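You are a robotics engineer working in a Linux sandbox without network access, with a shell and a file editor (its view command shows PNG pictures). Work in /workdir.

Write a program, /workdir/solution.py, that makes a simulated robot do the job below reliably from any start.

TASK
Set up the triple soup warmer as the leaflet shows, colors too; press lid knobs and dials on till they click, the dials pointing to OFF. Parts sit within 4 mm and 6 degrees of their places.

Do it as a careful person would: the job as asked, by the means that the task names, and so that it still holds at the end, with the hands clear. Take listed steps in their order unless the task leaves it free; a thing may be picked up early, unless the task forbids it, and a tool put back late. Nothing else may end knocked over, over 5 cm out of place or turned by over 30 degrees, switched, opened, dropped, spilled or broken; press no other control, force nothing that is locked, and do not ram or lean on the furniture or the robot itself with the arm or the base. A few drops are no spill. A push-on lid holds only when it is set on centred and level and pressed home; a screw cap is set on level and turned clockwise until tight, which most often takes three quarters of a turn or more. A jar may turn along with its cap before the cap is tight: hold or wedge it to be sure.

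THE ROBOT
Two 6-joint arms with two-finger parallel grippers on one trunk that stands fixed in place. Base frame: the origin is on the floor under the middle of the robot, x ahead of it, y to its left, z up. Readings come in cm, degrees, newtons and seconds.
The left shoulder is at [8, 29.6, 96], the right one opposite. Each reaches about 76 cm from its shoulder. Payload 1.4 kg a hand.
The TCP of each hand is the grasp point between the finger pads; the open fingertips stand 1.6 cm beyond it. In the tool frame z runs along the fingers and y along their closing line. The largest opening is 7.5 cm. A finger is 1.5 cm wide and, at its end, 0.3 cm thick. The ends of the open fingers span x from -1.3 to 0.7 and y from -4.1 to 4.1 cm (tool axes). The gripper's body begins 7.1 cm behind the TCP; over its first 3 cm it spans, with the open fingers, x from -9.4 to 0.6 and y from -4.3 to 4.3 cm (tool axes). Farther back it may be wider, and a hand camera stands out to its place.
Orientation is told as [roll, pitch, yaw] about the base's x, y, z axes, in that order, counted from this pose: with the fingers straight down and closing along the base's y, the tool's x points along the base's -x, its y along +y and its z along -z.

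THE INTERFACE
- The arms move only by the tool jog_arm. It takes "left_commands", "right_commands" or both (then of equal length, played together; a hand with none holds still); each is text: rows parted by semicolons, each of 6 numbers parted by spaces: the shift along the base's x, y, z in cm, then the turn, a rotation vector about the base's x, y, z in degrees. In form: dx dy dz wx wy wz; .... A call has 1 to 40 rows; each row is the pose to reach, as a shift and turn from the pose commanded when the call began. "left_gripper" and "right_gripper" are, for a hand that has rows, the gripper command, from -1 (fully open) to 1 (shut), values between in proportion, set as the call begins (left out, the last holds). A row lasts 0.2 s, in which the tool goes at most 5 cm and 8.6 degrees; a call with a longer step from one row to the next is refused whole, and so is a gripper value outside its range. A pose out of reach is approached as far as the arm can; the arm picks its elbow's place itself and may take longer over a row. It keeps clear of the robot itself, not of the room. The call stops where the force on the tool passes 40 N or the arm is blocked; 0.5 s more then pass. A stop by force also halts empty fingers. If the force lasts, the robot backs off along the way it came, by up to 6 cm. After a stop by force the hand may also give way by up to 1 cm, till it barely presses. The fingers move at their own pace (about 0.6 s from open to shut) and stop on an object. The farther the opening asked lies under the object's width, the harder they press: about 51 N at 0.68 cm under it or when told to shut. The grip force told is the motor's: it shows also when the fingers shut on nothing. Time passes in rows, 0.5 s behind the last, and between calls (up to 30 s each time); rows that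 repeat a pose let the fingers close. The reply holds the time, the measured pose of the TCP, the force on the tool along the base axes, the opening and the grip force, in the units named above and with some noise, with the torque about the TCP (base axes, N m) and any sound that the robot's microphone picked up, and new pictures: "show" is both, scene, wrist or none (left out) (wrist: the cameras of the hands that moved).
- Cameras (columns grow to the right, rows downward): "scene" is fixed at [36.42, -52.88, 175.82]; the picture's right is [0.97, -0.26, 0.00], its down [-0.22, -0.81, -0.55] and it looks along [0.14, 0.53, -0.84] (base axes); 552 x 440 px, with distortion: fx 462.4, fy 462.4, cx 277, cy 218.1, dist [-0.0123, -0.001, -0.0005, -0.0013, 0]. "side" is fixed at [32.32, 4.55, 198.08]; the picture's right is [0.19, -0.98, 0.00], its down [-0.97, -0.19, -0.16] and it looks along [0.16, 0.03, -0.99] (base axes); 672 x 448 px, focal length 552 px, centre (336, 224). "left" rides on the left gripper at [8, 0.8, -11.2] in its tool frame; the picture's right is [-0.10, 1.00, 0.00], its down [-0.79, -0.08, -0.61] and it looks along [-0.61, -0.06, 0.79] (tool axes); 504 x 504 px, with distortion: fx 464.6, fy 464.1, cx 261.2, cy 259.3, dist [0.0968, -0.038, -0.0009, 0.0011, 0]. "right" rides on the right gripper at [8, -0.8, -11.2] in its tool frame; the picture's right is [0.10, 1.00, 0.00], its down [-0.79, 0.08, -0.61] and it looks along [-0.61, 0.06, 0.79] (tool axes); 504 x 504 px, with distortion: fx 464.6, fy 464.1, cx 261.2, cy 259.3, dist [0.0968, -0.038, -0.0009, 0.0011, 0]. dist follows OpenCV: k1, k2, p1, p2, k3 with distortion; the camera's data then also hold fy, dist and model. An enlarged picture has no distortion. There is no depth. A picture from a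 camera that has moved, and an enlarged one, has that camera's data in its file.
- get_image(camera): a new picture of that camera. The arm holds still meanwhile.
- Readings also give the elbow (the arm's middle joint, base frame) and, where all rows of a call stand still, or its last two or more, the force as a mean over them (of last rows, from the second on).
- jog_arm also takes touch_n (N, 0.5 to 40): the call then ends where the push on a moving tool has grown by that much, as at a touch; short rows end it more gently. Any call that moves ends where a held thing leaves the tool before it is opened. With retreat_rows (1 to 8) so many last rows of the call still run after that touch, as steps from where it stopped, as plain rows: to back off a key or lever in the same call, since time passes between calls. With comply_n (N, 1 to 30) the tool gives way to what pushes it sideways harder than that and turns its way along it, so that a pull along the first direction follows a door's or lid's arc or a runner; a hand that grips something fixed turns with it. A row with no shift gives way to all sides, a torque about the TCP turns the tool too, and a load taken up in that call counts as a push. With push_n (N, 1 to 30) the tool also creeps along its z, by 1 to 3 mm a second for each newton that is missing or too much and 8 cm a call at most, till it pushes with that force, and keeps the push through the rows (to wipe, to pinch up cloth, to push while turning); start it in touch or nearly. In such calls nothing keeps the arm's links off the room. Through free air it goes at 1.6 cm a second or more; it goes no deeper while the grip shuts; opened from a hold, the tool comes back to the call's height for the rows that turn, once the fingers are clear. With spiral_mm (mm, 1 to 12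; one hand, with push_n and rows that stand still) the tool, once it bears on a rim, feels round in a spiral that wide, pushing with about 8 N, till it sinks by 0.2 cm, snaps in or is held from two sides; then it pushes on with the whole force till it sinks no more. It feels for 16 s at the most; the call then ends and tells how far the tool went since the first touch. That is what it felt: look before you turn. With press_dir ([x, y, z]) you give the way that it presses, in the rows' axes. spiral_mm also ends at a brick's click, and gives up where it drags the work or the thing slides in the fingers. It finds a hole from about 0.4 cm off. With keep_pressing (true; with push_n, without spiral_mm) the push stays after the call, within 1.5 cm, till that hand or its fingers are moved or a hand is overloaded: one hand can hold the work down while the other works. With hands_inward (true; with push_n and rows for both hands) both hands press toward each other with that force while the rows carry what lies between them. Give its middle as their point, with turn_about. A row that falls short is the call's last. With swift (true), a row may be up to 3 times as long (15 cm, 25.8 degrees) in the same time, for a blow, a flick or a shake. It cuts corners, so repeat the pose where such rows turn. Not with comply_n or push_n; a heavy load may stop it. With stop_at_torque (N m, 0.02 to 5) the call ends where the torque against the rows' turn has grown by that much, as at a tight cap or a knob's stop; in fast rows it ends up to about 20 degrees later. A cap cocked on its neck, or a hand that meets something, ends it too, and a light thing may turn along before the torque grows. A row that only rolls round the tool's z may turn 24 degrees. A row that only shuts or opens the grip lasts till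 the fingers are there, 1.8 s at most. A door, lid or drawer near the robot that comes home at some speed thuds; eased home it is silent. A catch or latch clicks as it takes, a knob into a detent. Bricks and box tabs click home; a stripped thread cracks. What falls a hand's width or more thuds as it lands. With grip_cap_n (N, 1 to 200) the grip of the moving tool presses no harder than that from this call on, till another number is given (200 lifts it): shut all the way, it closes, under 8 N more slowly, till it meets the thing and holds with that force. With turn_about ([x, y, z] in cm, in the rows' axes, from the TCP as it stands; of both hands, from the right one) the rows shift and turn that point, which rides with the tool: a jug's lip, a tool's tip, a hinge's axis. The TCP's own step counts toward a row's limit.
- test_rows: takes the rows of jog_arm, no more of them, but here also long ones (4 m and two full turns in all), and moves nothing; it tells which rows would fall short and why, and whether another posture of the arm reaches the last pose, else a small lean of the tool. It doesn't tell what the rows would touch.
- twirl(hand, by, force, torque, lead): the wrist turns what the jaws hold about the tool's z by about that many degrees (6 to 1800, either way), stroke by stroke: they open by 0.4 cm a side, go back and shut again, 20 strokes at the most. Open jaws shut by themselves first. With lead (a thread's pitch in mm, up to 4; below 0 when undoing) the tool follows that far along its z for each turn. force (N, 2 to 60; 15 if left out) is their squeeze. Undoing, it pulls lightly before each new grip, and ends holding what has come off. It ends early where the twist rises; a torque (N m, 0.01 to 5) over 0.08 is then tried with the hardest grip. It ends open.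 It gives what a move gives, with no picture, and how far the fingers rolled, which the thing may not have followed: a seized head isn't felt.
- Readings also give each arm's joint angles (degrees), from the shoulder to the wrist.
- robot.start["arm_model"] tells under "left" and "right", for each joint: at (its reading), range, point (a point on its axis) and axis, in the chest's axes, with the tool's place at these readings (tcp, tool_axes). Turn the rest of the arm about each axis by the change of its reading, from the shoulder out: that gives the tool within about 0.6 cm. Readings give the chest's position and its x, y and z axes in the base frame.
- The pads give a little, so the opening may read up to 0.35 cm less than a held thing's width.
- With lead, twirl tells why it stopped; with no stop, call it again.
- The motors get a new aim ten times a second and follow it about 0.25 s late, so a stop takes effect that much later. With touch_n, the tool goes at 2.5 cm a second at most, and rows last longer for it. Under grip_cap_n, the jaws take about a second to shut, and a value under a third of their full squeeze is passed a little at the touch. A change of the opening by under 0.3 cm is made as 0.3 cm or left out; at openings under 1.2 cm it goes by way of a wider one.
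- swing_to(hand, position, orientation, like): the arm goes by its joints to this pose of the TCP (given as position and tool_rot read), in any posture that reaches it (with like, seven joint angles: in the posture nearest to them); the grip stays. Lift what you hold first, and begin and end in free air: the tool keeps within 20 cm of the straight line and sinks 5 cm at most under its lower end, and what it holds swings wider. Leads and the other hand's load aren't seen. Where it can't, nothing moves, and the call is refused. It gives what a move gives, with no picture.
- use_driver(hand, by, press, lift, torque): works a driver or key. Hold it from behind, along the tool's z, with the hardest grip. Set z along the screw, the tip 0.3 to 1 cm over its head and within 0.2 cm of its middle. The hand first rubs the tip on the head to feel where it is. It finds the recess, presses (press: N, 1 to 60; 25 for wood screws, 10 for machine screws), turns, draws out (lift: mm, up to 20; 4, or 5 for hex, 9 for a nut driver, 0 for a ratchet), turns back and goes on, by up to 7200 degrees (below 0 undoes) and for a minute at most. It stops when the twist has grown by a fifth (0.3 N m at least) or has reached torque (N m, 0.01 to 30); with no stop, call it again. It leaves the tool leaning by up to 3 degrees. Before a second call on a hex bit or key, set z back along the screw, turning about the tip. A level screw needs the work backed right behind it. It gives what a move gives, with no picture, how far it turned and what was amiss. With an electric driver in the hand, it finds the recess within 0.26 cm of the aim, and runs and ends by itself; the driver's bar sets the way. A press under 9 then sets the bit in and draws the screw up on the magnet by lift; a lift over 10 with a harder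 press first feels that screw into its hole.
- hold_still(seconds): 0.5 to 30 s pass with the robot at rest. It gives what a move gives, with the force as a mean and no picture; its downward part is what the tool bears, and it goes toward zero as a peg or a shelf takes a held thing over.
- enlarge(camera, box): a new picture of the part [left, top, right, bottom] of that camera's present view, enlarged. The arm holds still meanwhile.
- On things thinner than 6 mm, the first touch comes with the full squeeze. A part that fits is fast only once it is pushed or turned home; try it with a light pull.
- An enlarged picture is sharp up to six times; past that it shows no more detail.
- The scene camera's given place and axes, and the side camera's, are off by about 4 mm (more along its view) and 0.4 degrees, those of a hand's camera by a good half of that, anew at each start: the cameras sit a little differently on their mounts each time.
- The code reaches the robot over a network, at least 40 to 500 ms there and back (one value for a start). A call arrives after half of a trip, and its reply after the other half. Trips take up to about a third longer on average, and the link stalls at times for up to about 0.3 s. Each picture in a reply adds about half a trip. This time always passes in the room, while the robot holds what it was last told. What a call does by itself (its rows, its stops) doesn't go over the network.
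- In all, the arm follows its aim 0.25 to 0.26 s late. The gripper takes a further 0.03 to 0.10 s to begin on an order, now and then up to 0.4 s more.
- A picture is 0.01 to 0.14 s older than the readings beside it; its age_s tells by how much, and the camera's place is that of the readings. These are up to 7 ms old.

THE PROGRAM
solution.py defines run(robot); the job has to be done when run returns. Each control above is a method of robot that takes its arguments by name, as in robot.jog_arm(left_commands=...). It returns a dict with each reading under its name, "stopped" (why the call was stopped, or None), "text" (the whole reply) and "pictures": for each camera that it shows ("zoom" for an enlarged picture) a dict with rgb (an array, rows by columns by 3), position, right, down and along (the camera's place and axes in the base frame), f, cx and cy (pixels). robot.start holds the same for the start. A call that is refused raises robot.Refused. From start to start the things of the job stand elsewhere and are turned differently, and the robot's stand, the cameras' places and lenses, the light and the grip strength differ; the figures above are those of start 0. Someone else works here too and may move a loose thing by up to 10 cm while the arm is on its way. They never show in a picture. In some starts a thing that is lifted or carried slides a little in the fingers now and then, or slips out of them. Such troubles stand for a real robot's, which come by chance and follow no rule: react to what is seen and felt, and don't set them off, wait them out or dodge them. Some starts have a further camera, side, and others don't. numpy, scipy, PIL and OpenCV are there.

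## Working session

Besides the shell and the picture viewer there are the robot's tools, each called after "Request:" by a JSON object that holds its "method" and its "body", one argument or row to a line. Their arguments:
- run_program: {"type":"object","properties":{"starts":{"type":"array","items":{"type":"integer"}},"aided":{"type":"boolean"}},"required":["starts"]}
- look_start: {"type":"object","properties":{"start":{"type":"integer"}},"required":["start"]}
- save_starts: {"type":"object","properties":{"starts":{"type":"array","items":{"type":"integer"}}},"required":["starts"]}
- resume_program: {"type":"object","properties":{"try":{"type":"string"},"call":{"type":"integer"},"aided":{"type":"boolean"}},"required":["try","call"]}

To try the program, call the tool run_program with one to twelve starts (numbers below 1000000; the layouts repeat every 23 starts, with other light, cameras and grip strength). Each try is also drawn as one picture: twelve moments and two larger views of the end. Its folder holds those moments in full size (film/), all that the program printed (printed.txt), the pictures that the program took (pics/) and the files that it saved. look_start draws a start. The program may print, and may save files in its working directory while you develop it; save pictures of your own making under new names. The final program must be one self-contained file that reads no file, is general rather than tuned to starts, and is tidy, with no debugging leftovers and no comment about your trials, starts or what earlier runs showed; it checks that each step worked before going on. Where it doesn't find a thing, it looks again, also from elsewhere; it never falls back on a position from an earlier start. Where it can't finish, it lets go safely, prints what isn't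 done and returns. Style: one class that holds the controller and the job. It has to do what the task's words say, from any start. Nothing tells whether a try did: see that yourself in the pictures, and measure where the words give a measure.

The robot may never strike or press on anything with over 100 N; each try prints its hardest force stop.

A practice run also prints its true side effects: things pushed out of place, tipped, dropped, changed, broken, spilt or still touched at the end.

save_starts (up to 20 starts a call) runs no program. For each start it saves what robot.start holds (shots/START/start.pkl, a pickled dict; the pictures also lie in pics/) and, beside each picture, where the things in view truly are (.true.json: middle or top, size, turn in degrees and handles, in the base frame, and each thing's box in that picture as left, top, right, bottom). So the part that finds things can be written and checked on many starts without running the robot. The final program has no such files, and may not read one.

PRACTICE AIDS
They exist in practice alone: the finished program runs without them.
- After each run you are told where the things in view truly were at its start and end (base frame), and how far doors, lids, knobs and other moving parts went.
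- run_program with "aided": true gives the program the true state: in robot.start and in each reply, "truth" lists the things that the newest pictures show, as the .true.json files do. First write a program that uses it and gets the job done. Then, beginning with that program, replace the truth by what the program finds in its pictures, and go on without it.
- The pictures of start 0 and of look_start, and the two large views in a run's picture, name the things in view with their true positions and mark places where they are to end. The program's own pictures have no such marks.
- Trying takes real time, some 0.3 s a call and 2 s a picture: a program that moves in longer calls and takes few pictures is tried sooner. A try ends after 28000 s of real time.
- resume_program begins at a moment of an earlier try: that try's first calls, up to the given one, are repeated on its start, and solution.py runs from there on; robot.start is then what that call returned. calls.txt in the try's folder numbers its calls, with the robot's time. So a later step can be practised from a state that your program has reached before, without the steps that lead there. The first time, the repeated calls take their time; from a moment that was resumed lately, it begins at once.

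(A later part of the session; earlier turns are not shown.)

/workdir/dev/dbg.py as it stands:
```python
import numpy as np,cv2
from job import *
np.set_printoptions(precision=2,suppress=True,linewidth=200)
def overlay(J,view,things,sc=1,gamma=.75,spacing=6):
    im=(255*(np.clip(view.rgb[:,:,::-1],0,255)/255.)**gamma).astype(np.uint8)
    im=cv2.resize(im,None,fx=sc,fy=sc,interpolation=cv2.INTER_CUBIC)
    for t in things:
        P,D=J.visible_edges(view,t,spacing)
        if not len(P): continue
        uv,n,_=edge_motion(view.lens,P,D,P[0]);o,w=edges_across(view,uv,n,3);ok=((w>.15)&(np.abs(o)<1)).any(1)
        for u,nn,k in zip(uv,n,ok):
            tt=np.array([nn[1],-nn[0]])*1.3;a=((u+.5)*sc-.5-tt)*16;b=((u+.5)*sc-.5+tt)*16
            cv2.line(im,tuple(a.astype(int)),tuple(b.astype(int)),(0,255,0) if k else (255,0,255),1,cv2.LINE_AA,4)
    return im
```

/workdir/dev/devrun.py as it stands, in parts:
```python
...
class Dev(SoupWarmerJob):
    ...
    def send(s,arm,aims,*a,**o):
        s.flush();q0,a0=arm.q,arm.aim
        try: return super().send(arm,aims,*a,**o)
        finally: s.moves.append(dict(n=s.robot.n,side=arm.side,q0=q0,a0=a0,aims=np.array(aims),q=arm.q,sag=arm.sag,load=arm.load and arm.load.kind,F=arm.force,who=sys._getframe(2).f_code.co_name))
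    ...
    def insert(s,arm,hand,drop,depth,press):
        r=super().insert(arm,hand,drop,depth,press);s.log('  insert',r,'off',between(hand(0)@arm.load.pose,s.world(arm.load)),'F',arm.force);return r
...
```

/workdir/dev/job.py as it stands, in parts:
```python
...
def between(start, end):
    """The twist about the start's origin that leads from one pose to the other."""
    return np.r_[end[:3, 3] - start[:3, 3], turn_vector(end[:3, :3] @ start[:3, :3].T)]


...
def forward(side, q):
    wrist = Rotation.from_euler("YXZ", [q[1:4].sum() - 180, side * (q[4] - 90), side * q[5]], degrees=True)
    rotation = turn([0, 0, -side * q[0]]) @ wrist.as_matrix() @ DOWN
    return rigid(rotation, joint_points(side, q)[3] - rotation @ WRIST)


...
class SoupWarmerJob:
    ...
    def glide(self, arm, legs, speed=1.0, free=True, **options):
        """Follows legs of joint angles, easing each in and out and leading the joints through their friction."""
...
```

Request:
{"method": "run_program", "body": {
  "starts": [0]
}}

```text
start 0: the program ran to its end; ended at 158 s after 62 calls; force stops 0; side effects: none; picture: runs/011_start0/film.png
truly, at the start (base frame, cm): warmer base middle [64.3, 18.0, 77.6], turned -90.0 degrees; small cream crock middle [63.9, 49.6, 78.4], turned -88.0 degrees; small crock lid middle [63.7, -13.2, 76.8], turned -90.0 degrees; lid rest middle [46.1, 35.9, 78.9], turned -88.0 degrees; potato soup marker middle [47.0, 0.9, 76.7], turned -88.0 degrees; small red crock middle [49.1, 62.8, 78.4], turned -88.0 degrees; small crock lid middle [49.3, -26.8, 76.8], turned -90.0 degrees; lid rest middle [46.3, 28.9, 78.9], turned -88.0 degrees; chili soup marker middle [46.6, 14.9, 76.7], turned -88.0 degrees; small green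 crock middle [63.5, 63.2, 78.4], turned -88.0 degrees; small crock lid middle [63.7, -26.8, 76.8], turned -90.0 degrees; lid rest middle [46.5, 21.9, 78.9], turned -88.0 degrees; pea soup marker middle [46.8, 7.9, 76.7], turned -88.0 degrees; steel spoon cup middle [49.5, 49.3, 78.8], turned -88.0 degrees; black lid knob middle [52.0, -9.0, 76.0], turned -90.0 degrees; white heat dial middle [46.0, -9.0, 75.7], turned -65.0 degrees
truly, at the end (base frame, cm): warmer base middle [64.3, 18.0, 77.6], turned -90.0 degrees; small cream crock middle [63.9, 49.6, 78.4], turned -88.0 degrees; small crock lid middle [63.7, -13.2, 76.8], turned -90.0 degrees; lid rest middle [46.1, 35.9, 78.9], turned -88.0 degrees; potato soup marker middle [47.0, 0.9, 76.7], turned -88.0 degrees; small red crock middle [49.1, 62.8, 78.4], turned -88.0 degrees; small crock lid middle [49.3, -26.8, 76.8], turned -90.0 degrees; lid rest middle [46.3, 28.9, 78.9], turned -88.0 degrees; chili soup marker middle [46.6, 14.9, 76.7], turned -88.0 degrees; small green crock middle [63.5, 63.2, 78.4], turned -88.0 degrees; small crock lid middle [63.7, -26.8, 76.8], turned -90.0 degrees; lid rest middle [46.5, 21.9, 78.9], turned -88.0 degrees; pea soup marker middle [46.8, 7.9, 76.7], turned -88.0 degrees; steel spoon cup middle [49.5, 49.3, 78.8], turned -88.0 degrees; black lid knob middle [52.0, -9.0, 76.0], turned -90.0 degrees; white heat dial middle [46.0, -9.0, 75.7], turned -65.0 degrees
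.34  0.11 -0.4  -0.5  -0.06 -0.26]
mid zero [ 0.28  0.94 -0.42 -0.45  0.55  0.49] [ 0.34  0.11 -0.4  -0.5  -0.06 -0.26]
mid zero [ 0.28  0.94 -0.42 -0.45  0.55  0.49] [ 0.34  0.11 -0.4  -0.5  -0.06 -0.26]
mid zero [ 0.22  0.89 -0.36 -0.49  0.45  0.43] [ 0.33  0.1  -0.4  -0.4  -0.06 -0.25]
mid zero [ 0.22  0.89 -0.36 -0.49  0.45  0.43] [ 0.33  0.1  -0.4  -0.4  -0.06 -0.25]
mid zero [ 0.21  0.89 -0.35 -0.49  0.45  0.42] [ 0.33  0.09 -0.4  -0.4  -0.06 -0.25]
mid zero [ 0.21  0.86 -0.34 -0.48  0.45  0.42] [ 0.32  0.09 -0.39 -0.4  -0.06 -0.25]
mid zero [ 0.21  0.86 -0.34 -0.48  0.45  0.42] [ 0.32  0.09 -0.39 -0.4  -0.06 -0.25]
mid loop [ 0.25 -0.59 -0.4   0.44  0.46  0.45] [ 0.03  0.06  0.53 -0.3  -0.66 -0.24]
mid loop [ 0.1  -0.9  -0.17  0.38  0.45  0.2 ] [-0.03 -0.06  0.61 -0.3  -0.76 -0.14]
mid loop [ 0.33 -0.77 -0.56  0.65  0.89  0.53] [ 0.03 -0.01  0.71 -0.7  -0.86 -0.28]
mid loop [ 0.33 -0.86 -0.3   0.33  0.7   0.43] [ 0.04  0.04  0.64 -0.5  -0.96 -0.16]
mid loop [ 0.29 -0.38 -0.67  0.63  0.73  0.39] [ 0.07  0.01  0.52 -0.6  -0.56 -0.17]
mid loop [ 0.28 -0.99 -0.01  0.05  0.53  0.47] [ 0.03  0.06  0.59 -0.3  -1.06 -0.24]
mid loop [ 0.26 -0.77  0.03  0.04  0.79  0.46] [ 0.02 -0.03  0.45 -0.6  -0.86 -0.27]
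mid loop [ 0.07 -0.91 -0.29  0.42  0.39  0.36] [ 0.01 -0.04  0.67 -0.21 -0.86 -0.33]
mid loop [ 0.36 -0.8  -0.46  0.54  0.69  0.46] [ 0.02  0.06  0.68 -0.5  -0.86 -0.16]
mid loop [ 0.35 -0.64 -0.62  0.47  0.74  0.74] [ 0.12  0.08  0.65 -0.51 -0.96 -0.46]
mid stay [ 0.02 -0.58 -0.19  0.31  0.53  0.32] [ 0.01 -0.12  0.43 -0.4  -0.56 -0.35]
mid stay [ 0.38 -0.51 -0.62  0.66  0.87  0.68] [ 0.04  0.04  0.58 -0.7  -0.66 -0.38]
mid stay [ 0.33 -0.51 -0.28  0.37  0.64  0.54] [-0.    0.06  0.43 -0.5  -0.56 -0.26]
mid stay [ 0.24 -0.65 -0.51  0.44  0.69  0.44] [ 0.09  0.    0.61 -0.5  -0.86 -0.26]
mid stay [ 0.2  -0.58 -0.48  0.52  0.55  0.4 ] [ 0.04  0.    0.56 -0.4  -0.66 -0.25]
mid stay [ 0.22 -0.89 -0.18  0.3   0.48  0.31] [-0.    0.02  0.61 -0.3  -0.86 -0.14]
mid hold [ 0.21 -0.91 -0.12  0.27  0.48  0.3 ] [-0.01  0.01  0.6  -0.3  -0.86 -0.14]
mid hold [ 0.18 -0.82 -0.23  0.37  0.46  0.28] [-0.01  0.    0.59 -0.3  -0.76 -0.14]
mid hold [ 0.2  -0.86 -0.15  0.34  0.46  0.3 ] [-0.03  0.01  0.58 -0.3  -0.76 -0.14]
mid hold [ 0.2  -0.85 -0.14  0.33  0.47  0.39] [-0.03  0.01  0.57 -0.3  -0.76 -0.24]
mid hold [ 0.18 -0.86 -0.11  0.3   0.47  0.38] [-0.03  0.    0.56 -0.3  -0.76 -0.24]
mid hold [ 0.19 -0.88 -0.06  0.27  0.47  0.38] [-0.04  0.    0.55 -0.3  -0.76 -0.24]
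```

```bash
cd /workdir; cat runs/011_start0/printed.txt
```

```text
ext zero [-0.29 -0.7   0.35  0.01 -0.61 -0.69] [-0.02 -0.19  0.44  0.22 -0.06  0.6 ]
ext zero [-0.29 -0.7   0.35  0.01 -0.61 -0.69] [-0.02 -0.19  0.44  0.22 -0.06  0.6 ]
ext zero [-0.26 -0.79  0.56 -0.19 -0.54 -0.7 ] [-0.02 -0.18  0.44  0.2  -0.16  0.6 ]
ext zero [-0.25 -0.74  0.43 -0.12 -0.54 -0.7 ] [-0.01 -0.17  0.45  0.2  -0.16  0.6 ]
ext zero [-0.24 -0.72  0.4  -0.1  -0.53 -0.69] [-0.01 -0.16  0.45  0.2  -0.16  0.6 ]
ext zero [-0.24 -0.72  0.4  -0.1  -0.53 -0.69] [-0.01 -0.16  0.45  0.2  -0.16  0.6 ]
ext zero [-0.23 -0.7   0.36 -0.08 -0.53 -0.68] [-0.01 -0.15  0.45  0.2  -0.16  0.6 ]
ext zero [-0.23 -0.7   0.36 -0.08 -0.53 -0.68] [-0.01 -0.15  0.45  0.2  -0.16  0.6 ]
ext loop [ 0.33 -0.43 -0.81  0.68  0.87  0.69] [-0.    0.13  0.83  0.04 -0.84 -0.7 ]
ext loop [ 0.27 -0.81  0.59 -0.3   0.46  0.28] [-0.1   0.12  0.5   0.09 -0.65 -0.2 ]
ext loop [ 0.31 -0.28 -0.69  0.69  0.5   0.49] [-0.09  0.17  0.59  0.05 -0.43 -0.35]
ext loop [ 0.25 -0.97  0.39 -0.13  0.48  0.52] [-0.08  0.12  0.74  0.31 -0.8  -0.43]
ext loop [ 0.28 -0.84  0.12  0.01  0.63  0.52] [-0.04  0.12  0.77  0.21 -0.88 -0.48]
ext loop [ 0.21 -0.71  0.09 -0.17  0.51  0.44] [ 0.04  0.12  0.69  0.29 -0.9  -0.43]
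ext loop [ 0.22 -0.81  0.06  0.12  0.6   0.6 ] [-0.04  0.07  0.75  0.23 -0.78 -0.58]
ext loop [ 0.35 -1.01  0.05  0.37  0.86  0.78] [-0.14  0.09  0.92  0.12 -0.86 -0.74]
ext loop [ 0.29 -1.46  1.41 -0.52  0.47  0.53] [-0.25  0.07  0.66  0.25 -0.68 -0.38]
ext loop [ 0.21 -0.38 -0.26  0.18  0.47  0.66] [ 0.01  0.13  0.52  0.27 -0.59 -0.58]
ext stay [ 0.35 -0.65 -0.56  0.71  0.77  0.66] [-0.1   0.13  0.88  0.07 -0.74 -0.6 ]
ext stay [ 0.37 -0.88 -0.04  0.28  0.68  0.37] [-0.12  0.15  0.86  0.05 -0.84 -0.3 ]
ext stay [ 0.27 -1.07  0.16  0.21  0.68  0.6 ] [-0.1   0.06  0.93  0.21 -0.88 -0.58]
ext stay [ 0.24 -1.32  0.62 -0.15  0.64  0.52] [-0.1   0.04  0.95  0.26 -0.99 -0.53]
ext stay [ 0.22 -0.62 -0.32  0.28  0.46  0.26] [-0.01  0.11  0.77  0.15 -0.76 -0.24]
ext stay [ 0.36 -1.15  0.53 -0.2   0.71  0.63] [-0.11  0.16  0.85  0.26 -0.99 -0.53]
ext hold [ 0.33 -1.05  0.35 -0.04  0.63  0.64] [-0.11  0.15  0.84  0.29 -0.9  -0.53]
ext hold [ 0.32 -1.08  0.42 -0.08  0.63  0.63] [-0.11  0.14  0.83  0.29 -0.9  -0.53]
ext hold [ 0.31 -1.11  0.52 -0.16  0.62  0.62] [-0.11  0.13  0.81  0.29 -0.9  -0.53]
ext hold [ 0.3  -1.1   0.53 -0.18  0.61  0.61] [-0.1   0.12  0.8   0.29 -0.9  -0.53]
ext hold [ 0.29 -1.07  0.5  -0.18  0.61  0.61] [-0.09  0.12  0.79  0.29 -0.9  -0.53]
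ext hold [ 0.31 -1.    0.36 -0.06  0.7   0.64] [-0.09  0.11  0.78  0.21 -0.88 -0.58]
mid zero [ 0.28  0.94 -0.42 -0.45  0.55  0.49] [ 0.34  0.11 -0.4  -0.5  -0.06 -0.26]
mid zero [ 0.28  0.94 -0.42 -0.45  0.55  0.49] [ 0.34  0.11 -0.4  -0.5  -0.06 -0.26]
mid zero [ 0.28  0.94 -0.42 -0.45  0.55  0.49] [ 0.34  0.11 -0.4  -0.5  -0.06 -0.26]
mid zero [ 0.22  0.89 -0.36 -0.49  0.45  0.43] [ 0.33  0.1  -0.4  -0.4  -0.06 -0.25]
mid zero [ 0.22  0.89 -0.36 -0.49  0.45  0.43] [ 0.33  0.1  -0.4  -0.4  -0.06 -0.25]
mid zero [ 0.21  0.89 -0.35 -0.49  0.45  0.42] [ 0.33  0.09 -0.4  -0.4  -0.06 -0.25]
mid zero [ 0.21  0.86 -0.34 -0.48  0.45  0.42] [ 0.32  0.09 -0.39 -0.4  -0.06 -0.25]
mid zero [ 0.21  0.86 -0.34 -0.48  0.45  0.42] [ 0.32  0.09 -0.39 -0.4  -0.06 -0.25]
mid loop [ 0.25 -0.59 -0.4   0.44  0.46  0.45] [ 0.03  0.06  0.53 -0.3  -0.66 -0.24]
mid loop [ 0.1  -0.9  -0.17  0.38  0.45  0.2 ] [-0.03 -0.06  0.61 -0.3  -0.76 -0.14]
mid loop [ 0.33 -0.77 -0.56  0.65  0.89  0.53] [ 0.03 -0.01  0.71 -0.7  -0.86 -0.28]
mid loop [ 0.33 -0.86 -0.3   0.33  0.7   0.43] [ 0.04  0.04  0.64 -0.5  -0.96 -0.16]
mid loop [ 0.29 -0.38 -0.67  0.63  0.73  0.39] [ 0.07  0.01  0.52 -0.6  -0.56 -0.17]
mid loop [ 0.28 -0.99 -0.01  0.05  0.53  0.47] [ 0.03  0.06  0.59 -0.3  -1.06 -0.24]
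mid loop [ 0.26 -0.77  0.03  0.04  0.79  0.46] [ 0.02 -0.03  0.45 -0.6  -0.86 -0.27]
mid loop [ 0.07 -0.91 -0.29  0.42  0.39  0.36] [ 0.01 -0.04  0.67 -0.21 -0.86 -0.33]
mid loop [ 0.36 -0.8  -0.46  0.54  0.69  0.46] [ 0.02  0.06  0.68 -0.5  -0.86 -0.16]
mid loop [ 0.35 -0.64 -0.62  0.47  0.74  0.74] [ 0.12  0.08  0.65 -0.51 -0.96 -0.46]
mid stay [ 0.02 -0.58 -0.19  0.31  0.53  0.32] [ 0.01 -0.12  0.43 -0.4  -0.56 -0.35]
mid stay [ 0.38 -0.51 -0.62  0.66  0.87  0.68] [ 0.04  0.04  0.58 -0.7  -0.66 -0.38]
mid stay [ 0.33 -0.51 -0.28  0.37  0.64  0.54] [-0.    0.06  0.43 -0.5  -0.56 -0.26]
mid stay [ 0.24 -0.65 -0.51  0.44  0.69  0.44] [ 0.09  0.    0.61 -0.5  -0.86 -0.26]
mid stay [ 0.2  -0.58 -0.48  0.52  0.55  0.4 ] [ 0.04  0.    0.56 -0.4  -0.66 -0.25]
mid stay [ 0.22 -0.89 -0.18  0.3   0.48  0.31] [-0.    0.02  0.61 -0.3  -0.86 -0.14]
mid hold [ 0.21 -0.91 -0.12  0.27  0.48  0.3 ] [-0.01  0.01  0.6  -0.3  -0.86 -0.14]
mid hold [ 0.18 -0.82 -0.23  0.37  0.46  0.28] [-0.01  0.    0.59 -0.3  -0.76 -0.14]
mid hold [ 0.2  -0.86 -0.15  0.34  0.46  0.3 ] [-0.03  0.01  0.58 -0.3  -0.76 -0.14]
mid hold [ 0.2  -0.85 -0.14  0.33  0.47  0.39] [-0.03  0.01  0.57 -0.3  -0.76 -0.24]
mid hold [ 0.18 -0.86 -0.11  0.3   0.47  0.38] [-0.03  0.    0.56 -0.3  -0.76 -0.24]
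mid hold [ 0.19 -0.88 -0.06  0.27  0.47  0.38] [-0.04  0.    0.55 -0.3  -0.76 -0.24]
```

```bash
cd /workdir; cat > solution.py <<'E'
import sys,pickle
sys.path.insert(0,'/workdir/dev')
from dbg import *
import devrun
def run(robot):
    J=devrun.Dev(robot);a=J.arms[1];out=[]
    for name,q in (('ext',np.array([30,50,48,50,105,35.])),):
        J.glide(a,[np.linspace(a.q,q,30)[1:]]);base=a.aim.copy()
        def go(tag,aims,**k):
            J.send(a,aims,**k);jr=np.delete(J.robot.last['right_joint angles'],2);print(name,tag,a.q-a.aim,between(forward(-1,a.aim),a.read),jr)
        d=np.array([3,-4,-4,4,4,4.])
        for i in range(10): go('geo',[base+d*k for k in (.5,1,1,.7,.4,.2,.1,.05,.025,.012,.006,.003,0)])
        for i in range(10): go('abrupt',[base+d*k for k in (.5,1,1,1,.5,0)])
        for i in range(8): go('tiny',[base+d*.002*(-1)**i])
        for i in range(8): go('dither',[base+d*k for k in (.5,1,1,.7,.4,.2,.1,0,.002,0,.002,0,.002,0,.002,0,.002,0)])
        for i in range(10): go('touch',[base+d*k for k in (.2,.4,.4,.3,.2,.1,0)],touch_n=30)
E
```

```text
(no output)
```

Request:
{"method": "run_program", "body": {
  "starts": [0]
}}

```text
start 0: the program ran to its end; ended at 124 s after 47 calls; force stops 0; side effects: none; picture: runs/012_start0/film.png
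truly, at the start (base frame, cm): warmer base middle [64.3, 18.0, 77.6], turned -90.0 degrees; small cream crock middle [63.9, 49.6, 78.4], turned -88.0 degrees; small crock lid middle [63.7, -13.2, 76.8], turned -90.0 degrees; lid rest middle [46.1, 35.9, 78.9], turned -88.0 degrees; potato soup marker middle [47.0, 0.9, 76.7], turned -88.0 degrees; small red crock middle [49.1, 62.8, 78.4], turned -88.0 degrees; small crock lid middle [49.3, -26.8, 76.8], turned -90.0 degrees; lid rest middle [46.3, 28.9, 78.9], turned -88.0 degrees; chili soup marker middle [46.6, 14.9, 76.7], turned -88.0 degrees; small green crock middle [63.5, 63.2, 78.4], turned -88.0 degrees; small crock lid middle [63.7, -26.8, 76.8], turned -90.0 degrees; lid rest middle [46.5, 21.9, 78.9], turned -88.0 degrees; pea soup marker middle [46.8, 7.9, 76.7], turned -88.0 degrees; steel spoon cup middle [49.5, 49.3, 78.8], turned -88.0 degrees; black lid knob middle [52.0, -9.0, 76.0], turned -90.0 degrees; white heat dial middle [46.0, -9.0, 75.7], turned -65.0 degrees
truly, at the end (base frame, cm): warmer base middle [64.3, 18.0, 77.6], turned -90.0 degrees; small cream crock middle [63.9, 49.6, 78.4], turned -88.0 degrees; small crock lid middle [63.7, -13.2, 76.8], turned -90.0 degrees; lid rest middle [46.1, 35.9, 78.9], turned -88.0 degrees; potato soup marker middle [47.0, 0.9, 76.7], turned -88.0 degrees; small red crock middle [49.1, 62.8, 78.4], turned -88.0 degrees; small crock lid middle [49.3, -26.8, 76.8], turned -90.0 degrees; lid rest middle [46.3, 28.9, 78.9], turned -88.0 degrees; chili soup marker middle [46.6, 14.9, 76.7], turned -88.0 degrees; small green crock middle [63.5, 63.2, 78.4], turned -88.0 degrees; small crock lid middle [63.7, -26.8, 76.8], turned -90.0 degrees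; lid rest middle [46.5, 21.9, 78.9], turned -88.0 degrees; pea soup marker middle [46.8, 7.9, 76.7], turned -88.0 degrees; steel spoon cup middle [49.5, 49.3, 78.8], turned -88.0 degrees; black lid knob middle [52.0, -9.0, 76.0], turned -90.0 degrees; white heat dial middle [46.0, -9.0, 75.7], turned -65.0 degrees
 106.1  35.8]
ext tiny [ 0.34 -1.07  0.53 -0.05  0.55  0.3 ] [-0.18  0.13  0.73  0.07 -0.73 -0.19] [ 30.6  49.9  48.   49.7 106.1  35.8]
ext tiny [ 0.35 -1.05  0.48 -0.03  0.56  0.31] [-0.17  0.13  0.75  0.07 -0.75 -0.2 ] [ 30.6  49.9  48.   49.7 106.1  35.8]
ext dither [ 0.16 -0.52 -0.19  0.19  0.53  0.51] [ 0.02  0.05  0.61  0.17 -0.66 -0.54] [ 30.4  50.5  47.1  50.  106.1  36. ]
ext dither [ 0.18 -0.73  0.03  0.13  0.65  0.58] [-0.01  0.02  0.7   0.15 -0.76 -0.64] [ 30.4  50.1  47.7  49.7 106.1  36. ]
ext dither [ 0.3  -0.77  0.36 -0.32  0.67  0.7 ] [-0.01  0.16  0.61  0.28 -0.9  -0.63] [ 30.5  50.2  47.8  49.4 106.2  36.1]
ext dither [ 0.23 -0.52 -0.24  0.38  0.52  0.38] [-0.07  0.08  0.6   0.03 -0.53 -0.35] [ 30.5  50.4  47.4  49.9 106.   35.8]
ext dither [ 0.24 -0.81  0.45 -0.09  0.58  0.35] [-0.1   0.05  0.55  0.01 -0.63 -0.35] [ 30.5  50.2  47.9  49.6 106.1  35.8]
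ext dither [ 0.25 -0.61  0.52 -0.06  0.6   0.31] [-0.14  0.02  0.31 -0.19 -0.38 -0.32] [ 30.5  50.4  48.   49.6 106.1  35.7]
ext dither [ 0.27 -0.79 -0.31  0.26  0.63  0.38] [-0.    0.12  0.93  0.18 -0.98 -0.38] [ 30.5  50.1  47.2  49.9 106.1  35.8]
ext dither [ 0.32 -0.73  0.05  0.26  0.79  0.33] [-0.11  0.06  0.66 -0.17 -0.69 -0.37] [ 30.6  50.3  47.5  49.9 106.3  35.7]
ext touch [ 0.4  -0.65 -0.28  0.37  0.64  0.44] [-0.11  0.21  0.76  0.07 -0.74 -0.3 ] [ 30.6  50.3  47.3  50.  106.1  35.8]
ext touch [ 0.15 -0.72 -0.27  0.12  0.4   0.38] [ 0.06  0.1   0.86  0.37 -0.91 -0.37] [ 30.4  50.3  47.1  49.9 105.9  35.8]
ext touch [ 0.33 -0.52 -0.24  0.25  0.68  0.39] [-0.05  0.15  0.64 -0.01 -0.73 -0.35] [ 30.6  50.4  47.3  49.9 106.2  35.9]
ext touch [ 0.35 -0.82  0.69 -0.33  0.42  0.45] [-0.16  0.2   0.45  0.19 -0.57 -0.24] [ 30.6  50.1  48.3  49.3 105.9  35.9]
ext touch [ 0.24 -0.76 -0.05  0.16  0.47  0.28] [-0.05  0.11  0.76  0.15 -0.76 -0.24] [ 30.5  50.3  47.4  49.8 106.   35.7]
ext touch [ 0.34 -0.93 -0.17 -0.02  0.65  0.49] [ 0.03  0.22  1.03  0.38 -1.22 -0.41] [ 30.5  50.1  47.2  49.7 106.1  35.9]
ext touch [ 0.37 -0.52 -0.09  0.11  0.7   0.42] [-0.06  0.18  0.57 -0.01 -0.73 -0.35] [ 30.6  50.5  47.3  49.8 106.1  35.8]
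ext touch [ 0.4  -0.69 -0.06  0.19  0.47  0.53] [-0.13  0.26  0.7   0.25 -0.68 -0.28] [ 30.6  50.4  47.2  49.9 106.   36. ]
ext touch [ 0.24 -0.55 -0.05  0.09  0.49  0.33] [-0.03  0.11  0.57  0.09 -0.65 -0.3 ] [ 30.5  50.5  47.2  49.9 106.   35.8]
ext touch [ 0.24 -0.48  0.41 -0.38  0.39  0.29] [-0.03  0.15  0.3   0.11 -0.55 -0.2 ] [ 30.5  50.5  47.8  49.3 105.9  35.7]
```

```bash
cd /workdir; cat runs/012_start0/printed.txt
```

```text
ext geo [ 0.32 -0.6  -0.45  0.59  0.67  0.74] [-0.09  0.14  0.78  0.17 -0.66 -0.64] [ 30.6  50.4  46.9  50.3 106.2  36.2]
ext geo [ 0.32 -0.81  0.3  -0.03  0.73  0.7 ] [-0.09  0.12  0.64  0.15 -0.76 -0.64] [ 30.5  50.1  48.   49.5 106.2  36.1]
ext geo [ 0.26 -0.95 -0.03  0.23  0.57  0.42] [-0.07  0.1   0.92  0.21 -0.88 -0.38] [ 30.5  50.   47.5  49.9 106.1  35.8]
ext geo [ 0.3  -0.74  0.31 -0.32  0.59  0.45] [-0.01  0.17  0.6   0.21 -0.88 -0.38] [ 30.5  50.1  48.   49.3 106.1  35.9]
ext geo [ 0.31 -0.75  0.31 -0.06  0.53  0.4 ] [-0.11  0.14  0.57  0.09 -0.65 -0.3 ] [ 30.5  50.2  47.7  49.7 106.   35.8]
ext geo [ 0.12 -0.97  0.74 -0.31  0.43  0.23] [-0.07 -0.03  0.56  0.09 -0.65 -0.3 ] [ 30.4  49.9  48.4  49.3 105.9  35.7]
ext geo [ 0.26 -0.66  0.12  0.1   0.47  0.55] [-0.09  0.12  0.57  0.19 -0.57 -0.44] [ 30.5  50.3  47.7  49.7 106.   36. ]
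ext geo [ 0.35 -0.74  0.18  0.17  0.77  0.78] [-0.13  0.12  0.61  0.09 -0.65 -0.7 ] [ 30.5  50.2  47.6  49.9 106.3  36.2]
ext geo [ 0.24 -0.77 -0.03  0.21  0.63  0.54] [-0.05  0.07  0.75  0.15 -0.76 -0.54] [ 30.5  50.2  47.3  50.  106.2  36. ]
ext geo [ 0.24 -0.64  0.02  0.08  0.74  0.72] [-0.01  0.07  0.62  0.15 -0.76 -0.74] [ 30.5  50.3  47.5  49.8 106.3  36.1]
ext abrupt [ 0.4  -0.19 -1.92  1.32  0.78  0.75] [ 0.05  0.28  1.16  0.26 -0.99 -0.63] [ 30.6  50.9  45.4  51.1 106.2  36.2]
ext abrupt [ 0.2  -1.27 -0.51  0.39  0.44  0.37] [ 0.04  0.13  1.49  0.6  -1.38 -0.34] [ 30.4  49.6  47.1  50.  106.   35.8]
ext abrupt [ 0.25 -1.22 -0.27  0.34  0.74  0.4 ] [-0.    0.07  1.32  0.28 -1.3  -0.47] [ 30.4  49.7  47.3  50.  106.2  35.8]
ext abrupt [ 0.12 -0.94 -0.49  0.44  0.3   0.56] [ 0.03  0.09  1.15  0.61 -0.97 -0.5 ] [ 30.3  50.   47.   50.  105.8  35.9]
ext abrupt [ 0.18 -0.85 -0.73  0.51  0.5   0.39] [ 0.07  0.1   1.2   0.4  -1.13 -0.41] [ 30.4  50.2  46.7  50.2 106.   35.8]
ext abrupt [ 0.08 -1.37  0.04  0.4   0.53  0.45] [-0.05 -0.09  1.25  0.34 -1.01 -0.57] [ 30.3  49.7  47.3  50.2 106.1  35.9]
ext abrupt [ 0.35 -1.43  0.41  0.05  0.68  0.56] [-0.15  0.13  1.15  0.32 -1.11 -0.47] [ 30.6  49.5  47.9  49.7 106.1  36. ]
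ext abrupt [ 0.24 -0.99  0.05 -0.09  0.59  0.53] [ 0.03  0.13  0.97  0.4  -1.13 -0.51] [ 30.5  50.   47.6  49.6 106.1  36. ]
ext abrupt [ 0.1  -0.94 -0.85  0.56  0.43  0.27] [ 0.12  0.05  1.35  0.46 -1.24 -0.35] [ 30.3  50.   46.6  50.3 105.9  35.7]
ext abrupt [ 0.51 -1.66  0.34  0.08  0.67  0.5 ] [-0.21  0.28  1.41  0.44 -1.34 -0.25] [ 30.8  49.4  47.6  49.9 106.2  35.9]
ext tiny [ 0.47 -1.56  0.48  0.02  0.69  0.45] [-0.21  0.22  1.23  0.3  -1.2  -0.26] [ 30.7  49.4  47.9  49.7 106.1  35.9]
ext tiny [ 0.38 -1.07  0.5  -0.02  0.58  0.34] [-0.19  0.15  0.76  0.07 -0.75 -0.2 ] [ 30.6  49.9  48.   49.7 106.1  35.8]
ext tiny [ 0.37 -1.05  0.45  0.02  0.56  0.32] [-0.19  0.15  0.75  0.07 -0.73 -0.19] [ 30.6  49.9  48.   49.7 106.1  35.8]
ext tiny [ 0.37 -1.06  0.44  0.01  0.57  0.32] [-0.18  0.14  0.77  0.07 -0.75 -0.2 ] [ 30.6  49.9  48.   49.7 106.1  35.8]
ext tiny [ 0.35 -1.04  0.46 -0.    0.56  0.31] [-0.18  0.14  0.74  0.07 -0.73 -0.19] [ 30.6  49.9  48.   49.7 106.1  35.8]
ext tiny [ 0.37 -1.06  0.47 -0.01  0.57  0.32] [-0.18  0.14  0.76  0.07 -0.75 -0.2 ] [ 30.6  49.9  48.   49.7 106.1  35.8]
ext tiny [ 0.34 -1.07  0.53 -0.05  0.55  0.3 ] [-0.18  0.13  0.73  0.07 -0.73 -0.19] [ 30.6  49.9  48.   49.7 106.1  35.8]
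ext tiny [ 0.35 -1.05  0.48 -0.03  0.56  0.31] [-0.17  0.13  0.75  0.07 -0.75 -0.2 ] [ 30.6  49.9  48.   49.7 106.1  35.8]
ext dither [ 0.16 -0.52 -0.19  0.19  0.53  0.51] [ 0.02  0.05  0.61  0.17 -0.66 -0.54] [ 30.4  50.5  47.1  50.  106.1  36. ]
ext dither [ 0.18 -0.73  0.03  0.13  0.65  0.58] [-0.01  0.02  0.7   0.15 -0.76 -0.64] [ 30.4  50.1  47.7  49.7 106.1  36. ]
ext dither [ 0.3  -0.77  0.36 -0.32  0.67  0.7 ] [-0.01  0.16  0.61  0.28 -0.9  -0.63] [ 30.5  50.2  47.8  49.4 106.2  36.1]
ext dither [ 0.23 -0.52 -0.24  0.38  0.52  0.38] [-0.07  0.08  0.6   0.03 -0.53 -0.35] [ 30.5  50.4  47.4  49.9 106.   35.8]
ext dither [ 0.24 -0.81  0.45 -0.09  0.58  0.35] [-0.1   0.05  0.55  0.01 -0.63 -0.35] [ 30.5  50.2  47.9  49.6 106.1  35.8]
ext dither [ 0.25 -0.61  0.52 -0.06  0.6   0.31] [-0.14  0.02  0.31 -0.19 -0.38 -0.32] [ 30.5  50.4  48.   49.6 106.1  35.7]
ext dither [ 0.27 -0.79 -0.31  0.26  0.63  0.38] [-0.    0.12  0.93  0.18 -0.98 -0.38] [ 30.5  50.1  47.2  49.9 106.1  35.8]
ext dither [ 0.32 -0.73  0.05  0.26  0.79  0.33] [-0.11  0.06  0.66 -0.17 -0.69 -0.37] [ 30.6  50.3  47.5  49.9 106.3  35.7]
ext touch [ 0.4  -0.65 -0.28  0.37  0.64  0.44] [-0.11  0.21  0.76  0.07 -0.74 -0.3 ] [ 30.6  50.3  47.3  50.  106.1  35.8]
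ext touch [ 0.15 -0.72 -0.27  0.12  0.4   0.38] [ 0.06  0.1   0.86  0.37 -0.91 -0.37] [ 30.4  50.3  47.1  49.9 105.9  35.8]
ext touch [ 0.33 -0.52 -0.24  0.25  0.68  0.39] [-0.05  0.15  0.64 -0.01 -0.73 -0.35] [ 30.6  50.4  47.3  49.9 106.2  35.9]
ext touch [ 0.35 -0.82  0.69 -0.33  0.42  0.45] [-0.16  0.2   0.45  0.19 -0.57 -0.24] [ 30.6  50.1  48.3  49.3 105.9  35.9]
ext touch [ 0.24 -0.76 -0.05  0.16  0.47  0.28] [-0.05  0.11  0.76  0.15 -0.76 -0.24] [ 30.5  50.3  47.4  49.8 106.   35.7]
ext touch [ 0.34 -0.93 -0.17 -0.02  0.65  0.49] [ 0.03  0.22  1.03  0.38 -1.22 -0.41] [ 30.5  50.1  47.2  49.7 106.1  35.9]
ext touch [ 0.37 -0.52 -0.09  0.11  0.7   0.42] [-0.06  0.18  0.57 -0.01 -0.73 -0.35] [ 30.6  50.5  47.3  49.8 106.1  35.8]
ext touch [ 0.4  -0.69 -0.06  0.19  0.47  0.53] [-0.13  0.26  0.7   0.25 -0.68 -0.28] [ 30.6  50.4  47.2  49.9 106.   36. ]
ext touch [ 0.24 -0.55 -0.05  0.09  0.49  0.33] [-0.03  0.11  0.57  0.09 -0.65 -0.3 ] [ 30.5  50.5  47.2  49.9 106.   35.8]
ext touch [ 0.24 -0.48  0.41 -0.38  0.39  0.29] [-0.03  0.15  0.3   0.11 -0.55 -0.2 ] [ 30.5  50.5  47.8  49.3 105.9  35.7]
```

```bash
cd /workdir; cat > solution.py <<'E'
import sys,pickle
sys.path.insert(0,'/workdir/dev')
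from dbg import *
import devrun
def run(robot):
    J=devrun.Dev(robot);a=J.arms[1];out=[]
    for name,q in (('ext',np.array([30,50,48,50,105,35.])),):
        J.glide(a,[np.linspace(a.q,q,30)[1:]]);base=a.aim.copy()
        def go(tag,aims,**k):
            a0=a.aim;J.send(a,aims,**k);print(tag,a.q-a.aim,between(forward(-1,a.aim),a.read),'step %.2f'%np.linalg.norm(between(forward(-1,a0),forward(-1,a.aim))[:3]))
        d=np.array([3,-4,-4,4,4,4.])
        for st,rows in ((.005,1),(.01,1),(.02,1),(.04,1),(.08,1),(.04,8),(.08,8)):
            go('reset',[base+d*k for k in (.5,1,1,.7,.4,.2,.1,0,0)])
            for i in range(9): go('%.3f/%d'%(st,rows),[a.aim-d*st*(k+1)/rows for k in range(rows)])
E
```

```text
(no output)
```

Request:
{"method": "run_program", "body": {
  "starts": [0]
}}

```text
start 0: the program crashed; ended at 44 s after 42 calls; force stops 0; side effects: none; picture: runs/013_start0/film.png
truly, at the start (base frame, cm): warmer base middle [64.3, 18.0, 77.6], turned -90.0 degrees; small cream crock middle [63.9, 49.6, 78.4], turned -88.0 degrees; small crock lid middle [63.7, -13.2, 76.8], turned -90.0 degrees; lid rest middle [46.1, 35.9, 78.9], turned -88.0 degrees; potato soup marker middle [47.0, 0.9, 76.7], turned -88.0 degrees; small red crock middle [49.1, 62.8, 78.4], turned -88.0 degrees; small crock lid middle [49.3, -26.8, 76.8], turned -90.0 degrees; lid rest middle [46.3, 28.9, 78.9], turned -88.0 degrees; chili soup marker middle [46.6, 14.9, 76.7], turned -88.0 degrees; small green crock middle [63.5, 63.2, 78.4], turned -88.0 degrees; small crock lid middle [63.7, -26.8, 76.8], turned -90.0 degrees; lid rest middle [46.5, 21.9, 78.9], turned -88.0 degrees; pea soup marker middle [46.8, 7.9, 76.7], turned -88.0 degrees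; steel spoon cup middle [49.5, 49.3, 78.8], turned -88.0 degrees; black lid knob middle [52.0, -9.0, 76.0], turned -90.0 degrees; white heat dial middle [46.0, -9.0, 75.7], turned -65.0 degrees
truly, at the end (base frame, cm): warmer base middle [64.3, 18.0, 77.6], turned -90.0 degrees; small cream crock middle [63.9, 49.6, 78.4], turned -88.0 degrees; small crock lid middle [63.7, -13.2, 76.8], turned -90.0 degrees; lid rest middle [46.1, 35.9, 78.9], turned -88.0 degrees; potato soup marker middle [47.0, 0.9, 76.7], turned -88.0 degrees; small red crock middle [49.1, 62.8, 78.4], turned -88.0 degrees; small crock lid middle [49.3, -26.8, 76.8], turned -90.0 degrees; lid rest middle [46.3, 28.9, 78.9], turned -88.0 degrees; chili soup marker middle [46.6, 14.9, 76.7], turned -88.0 degrees; small green crock middle [63.5, 63.2, 78.4], turned -88.0 degrees; small crock lid middle [63.7, -26.8, 76.8], turned -90.0 degrees; lid rest middle [46.5, 21.9, 78.9], turned -88.0 degrees; pea soup marker middle [46.8, 7.9, 76.7], turned -88.0 degrees; steel spoon cup middle [49.5, 49.3, 78.8], turned -88.0 degrees; black lid knob middle [52.0, -9.0, 76.0], turned -90.0 degrees; white heat dial middle [46.0, -9.0, 75.7], turned -65.0 degrees
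step 0.12
0.020/1 [ 0.27 -0.65  0.07  0.1   0.71  0.73] [-0.04  0.1   0.6   0.13 -0.7  -0.7 ] step 0.12
0.020/1 [ 0.28 -0.74  0.64 -0.15  0.84  0.8 ] [-0.12  0.03  0.38 -0.05 -0.56 -0.82] step 0.12
reset [ 0.26 -0.89  0.69 -0.24  0.48  0.55] [-0.14  0.1   0.5   0.19 -0.57 -0.44] step 1.10
0.040/1 [ 0.31 -1.06  0.64 -0.14  0.68  0.66] [-0.14  0.09  0.68  0.17 -0.75 -0.59] step 0.25
0.040/1 [ 0.22 -1.07  0.86 -0.42  0.58  0.79] [-0.08  0.07  0.61  0.34 -0.78 -0.73] step 0.25
0.040/1 [ 0.21 -0.97  0.69 -0.24  0.69  0.78] [-0.07  0.02  0.59  0.2  -0.73 -0.8 ] step 0.25
0.040/1 [ 0.08 -0.6  -0.02 -0.01  0.43  0.37] [ 0.07  0.02  0.61  0.21 -0.72 -0.45] step 0.25
0.040/1 [ 0.2  -0.7  -0.11  0.01  0.58  0.53] [ 0.06  0.11  0.76  0.26 -0.92 -0.54] step 0.25
0.040/1 [ 0.21 -0.76 -0.39  0.25  0.63  0.63] [ 0.08  0.12  0.95  0.33 -1.03 -0.64] step 0.25
0.040/1 [ 0.25 -0.92  0.19 -0.08  0.74  0.73] [ 0.02  0.1   0.81  0.26 -1.   -0.74] step 0.25
0.040/1 [ 0.15 -1.06  0.24 -0.1   0.45  0.26] [ 0.03  0.06  0.91  0.27 -0.99 -0.3 ] step 0.25
0.040/1 [ 0.23 -1.05  0.5  -0.2   0.53  0.43] [-0.05  0.09  0.76  0.21 -0.86 -0.4 ] step 0.25
Traceback (most recent call last):
  File "solution.py", line 13, in run
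    go('reset',[base+d*k for k in (.5,1,1,.7,.4,.2,.1,0,0)])
    ~~^^^^^^^^^^^^^^^^^^^^^^^^^^^^^^^^^^^^^^^^^^^^^^^^^^^^^^
  File "solution.py", line 10, in go
    a0=a.aim;J.send(a,aims,**k);print(tag,a.q-a.aim,between(forward(-1,a.aim),a.read),'step %.2f'%np.linalg.norm(between(forward(-1,a0),forward(-1,a.aim))[:3]))
             ~~~~~~^^^^^^^^^^^^
  File "/workdir/dev/devrun.py", line 42, in send
    try: return super().send(arm,aims,*a,**o)
                ~~~~~~~~~~~~^^^^^^^^^^^^^^^^^
  File "/workdir/dev/job.py", line 925, in send
    reply = self.robot.jog_arm(**{arm.name + "_commands": rows}, **options)
  File "/workdir/dev/devrun.py", line 10, in f
    t0=time.time();s.n+=1;rep=getattr(s.r,k)(**kw);s.real+=time.time()-t0;s.t=rep.get('t',s.t);s.last=rep
                              ~~~~~~~~~~~~~~^^^^^^
Refused: row 1 steps farther than a row can; nothing moved
```

```bash
cd /workdir; cat runs/013_start0/printed.txt
```

```text
reset [ 0.34 -0.79 -0.25  0.29  0.64  0.65] [-0.06  0.19  0.89  0.29 -0.9  -0.53] step 0.00
0.005/1 [ 0.36 -0.85 -0.15  0.24  0.66  0.67] [-0.08  0.2   0.89  0.29 -0.92 -0.54] step 0.03
0.005/1 [ 0.28 -0.73  0.22  0.11  0.64  0.69] [-0.11  0.09  0.57  0.12 -0.6  -0.62] step 0.03
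0.005/1 [ 0.29 -0.78  0.3   0.06  0.66  0.7 ] [-0.11  0.09  0.58  0.13 -0.63 -0.63] step 0.03
0.005/1 [ 0.29 -0.82  0.32  0.06  0.67  0.71] [-0.12  0.09  0.61  0.14 -0.65 -0.64] step 0.03
0.005/1 [ 0.32 -0.8   0.89 -0.37  0.75  0.73] [-0.15  0.08  0.32  0.01 -0.54 -0.67] step 0.03
0.005/1 [ 0.33 -0.84  0.94 -0.39  0.77  0.74] [-0.16  0.08  0.34  0.01 -0.57 -0.68] step 0.03
0.005/1 [ 0.34 -0.87  0.95 -0.4   0.79  0.76] [-0.16  0.09  0.36  0.02 -0.59 -0.69] step 0.03
0.005/1 [ 0.35 -0.91  0.96 -0.4   0.8   0.77] [-0.16  0.09  0.39  0.03 -0.62 -0.71] step 0.03
0.005/1 [ 0.21 -0.9   0.92 -0.37  0.36  0.29] [-0.16  0.05  0.39  0.08 -0.45 -0.22] step 0.03
reset [ 0.33 -0.39 -0.13  0.37  0.59  0.29] [-0.14  0.12  0.42 -0.19 -0.38 -0.22] step 0.28
0.010/1 [ 0.35 -0.37 -0.29  0.46  0.63  0.32] [-0.13  0.14  0.47 -0.17 -0.43 -0.25] step 0.06
0.010/1 [ 0.29 -0.26 -0.51  0.53  0.67  0.37] [-0.06  0.1   0.49 -0.16 -0.48 -0.37] step 0.06
0.010/1 [ 0.3  -0.21 -0.61  0.55  0.7   0.4 ] [-0.04  0.12  0.51 -0.15 -0.53 -0.39] step 0.06
0.010/1 [ 0.31 -0.3  -0.41  0.53  0.76  0.47] [-0.08  0.09  0.48 -0.19 -0.47 -0.47] step 0.06
0.010/1 [ 0.34 -0.34 -0.45  0.57  0.8   0.51] [-0.09  0.11  0.53 -0.18 -0.52 -0.5 ] step 0.06
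0.010/1 [ 0.38 -0.47  0.32  0.04  0.67  0.54] [-0.17  0.15  0.28 -0.12 -0.37 -0.42] step 0.06
0.010/1 [ 0.23 -0.48  0.15  0.13  0.62  0.43] [-0.09  0.04  0.37 -0.11 -0.42 -0.45] step 0.06
0.010/1 [ 0.26 -0.52  0.11  0.17  0.66  0.47] [-0.09  0.06  0.43 -0.1  -0.48 -0.47] step 0.06
0.010/1 [ 0.28 -0.52  0.01  0.24  0.69  0.5 ] [-0.09  0.08  0.49 -0.08 -0.53 -0.49] step 0.06
reset [ 0.24 -1.29  0.68 -0.22  0.42  0.29] [-0.12  0.08  0.89  0.29 -0.9  -0.23] step 0.55
0.020/1 [ 0.29 -1.36  0.8  -0.21  0.52  0.42] [-0.17  0.09  0.88  0.26 -0.88 -0.33] step 0.12
0.020/1 [ 0.34 -1.25  0.44 -0.05  0.59  0.49] [-0.13  0.15  0.97  0.28 -0.98 -0.38] step 0.12
0.020/1 [ 0.23 -1.1   0.7  -0.14  0.46  0.52] [-0.15  0.06  0.68  0.24 -0.66 -0.44] step 0.12
0.020/1 [ 0.3  -1.02  0.76 -0.18  0.6   0.59] [-0.17  0.09  0.58  0.12 -0.63 -0.5 ] step 0.12
0.020/1 [ 0.36 -1.1   0.66 -0.08  0.68  0.67] [-0.19  0.13  0.7   0.15 -0.73 -0.55] step 0.12
0.020/1 [ 0.27 -1.17  0.66 -0.25  0.71  0.66] [-0.08  0.08  0.8   0.23 -0.94 -0.64] step 0.12
0.020/1 [ 0.26 -0.54  0.    0.15  0.66  0.69] [-0.05  0.1   0.52  0.1  -0.6  -0.66] step 0.12
0.020/1 [ 0.27 -0.65  0.07  0.1   0.71  0.73] [-0.04  0.1   0.6   0.13 -0.7  -0.7 ] step 0.12
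0.020/1 [ 0.28 -0.74  0.64 -0.15  0.84  0.8 ] [-0.12  0.03  0.38 -0.05 -0.56 -0.82] step 0.12
reset [ 0.26 -0.89  0.69 -0.24  0.48  0.55] [-0.14  0.1   0.5   0.19 -0.57 -0.44] step 1.10
0.040/1 [ 0.31 -1.06  0.64 -0.14  0.68  0.66] [-0.14  0.09  0.68  0.17 -0.75 -0.59] step 0.25
0.040/1 [ 0.22 -1.07  0.86 -0.42  0.58  0.79] [-0.08  0.07  0.61  0.34 -0.78 -0.73] step 0.25
0.040/1 [ 0.21 -0.97  0.69 -0.24  0.69  0.78] [-0.07  0.02  0.59  0.2  -0.73 -0.8 ] step 0.25
0.040/1 [ 0.08 -0.6  -0.02 -0.01  0.43  0.37] [ 0.07  0.02  0.61  0.21 -0.72 -0.45] step 0.25
0.040/1 [ 0.2  -0.7  -0.11  0.01  0.58  0.53] [ 0.06  0.11  0.76  0.26 -0.92 -0.54] step 0.25
0.040/1 [ 0.21 -0.76 -0.39  0.25  0.63  0.63] [ 0.08  0.12  0.95  0.33 -1.03 -0.64] step 0.25
0.040/1 [ 0.25 -0.92  0.19 -0.08  0.74  0.73] [ 0.02  0.1   0.81  0.26 -1.   -0.74] step 0.25
0.040/1 [ 0.15 -1.06  0.24 -0.1   0.45  0.26] [ 0.03  0.06  0.91  0.27 -0.99 -0.3 ] step 0.25
0.040/1 [ 0.23 -1.05  0.5  -0.2   0.53  0.43] [-0.05  0.09  0.76  0.21 -0.86 -0.4 ] step 0.25
Traceback (most recent call last):
  File "solution.py", line 13, in run
    go('reset',[base+d*k for k in (.5,1,1,.7,.4,.2,.1,0,0)])
    ~~^^^^^^^^^^^^^^^^^^^^^^^^^^^^^^^^^^^^^^^^^^^^^^^^^^^^^^
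  File "solution.py", line 10, in go
    a0=a.aim;J.send(a,aims,**k);print(tag,a.q-a.aim,between(forward(-1,a.aim),a.read),'step %.2f'%np.linalg.norm(between(forward(-1,a0),forward(-1,a.aim))[:3]))
             ~~~~~~^^^^^^^^^^^^
  File "/workdir/dev/devrun.py", line 42, in send
    try: return super().send(arm,aims,*a,**o)
                ~~~~~~~~~~~~^^^^^^^^^^^^^^^^^
  File "/workdir/dev/job.py", line 925, in send
    reply = self.robot.jog_arm(**{arm.name + "_commands": rows}, **options)
  File "/workdir/dev/devrun.py", line 10, in f
    t0=time.time();s.n+=1;rep=getattr(s.r,k)(**kw);s.real+=time.time()-t0;s.t=rep.get('t',s.t);s.last=rep
                              ~~~~~~~~~~~~~~^^^^^^
Refused: row 1 steps farther than a row can; nothing moved
```

```bash
cd /workdir; cat > solution.py <<'E'
import sys,pickle
sys.path.insert(0,'/workdir/dev')
from dbg import *
import devrun
def run(robot):
    J=devrun.Dev(robot);a=J.arms[1];out=[]
    q=np.array([0,25,85,70,90,0.])
    J.glide(a,[np.linspace(a.q,q,30)[1:]])
    def go(v):
        r=robot.jog_arm(right_commands=' '.join('%.4f'%x for x in v));return np.r_[r['right_position'],r['right_tool_rot']]
    for ax,big,st in ((5,3,.1),(1,1.5,.03),(3,3,.1),(0,2,.03)):
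        e=np.eye(6)[ax];go(e*big);go(e*0);p0=go(e*0);L=[]
        for i in range(22): L.append((go(e*st)-p0)[ax])
        print(ax,st,np.array(L))
    for ax,big,st in ((5,3,.7),(1,1.5,.23)):
        e=np.eye(6)[ax];go(e*big);go(e*0);p0=go(e*0);L=[]
        for i in range(12): L.append((go(e*st)-p0)[ax]-st*(i+1))
        print(ax,st,np.array(L))
E
```

```text
(no output)
```

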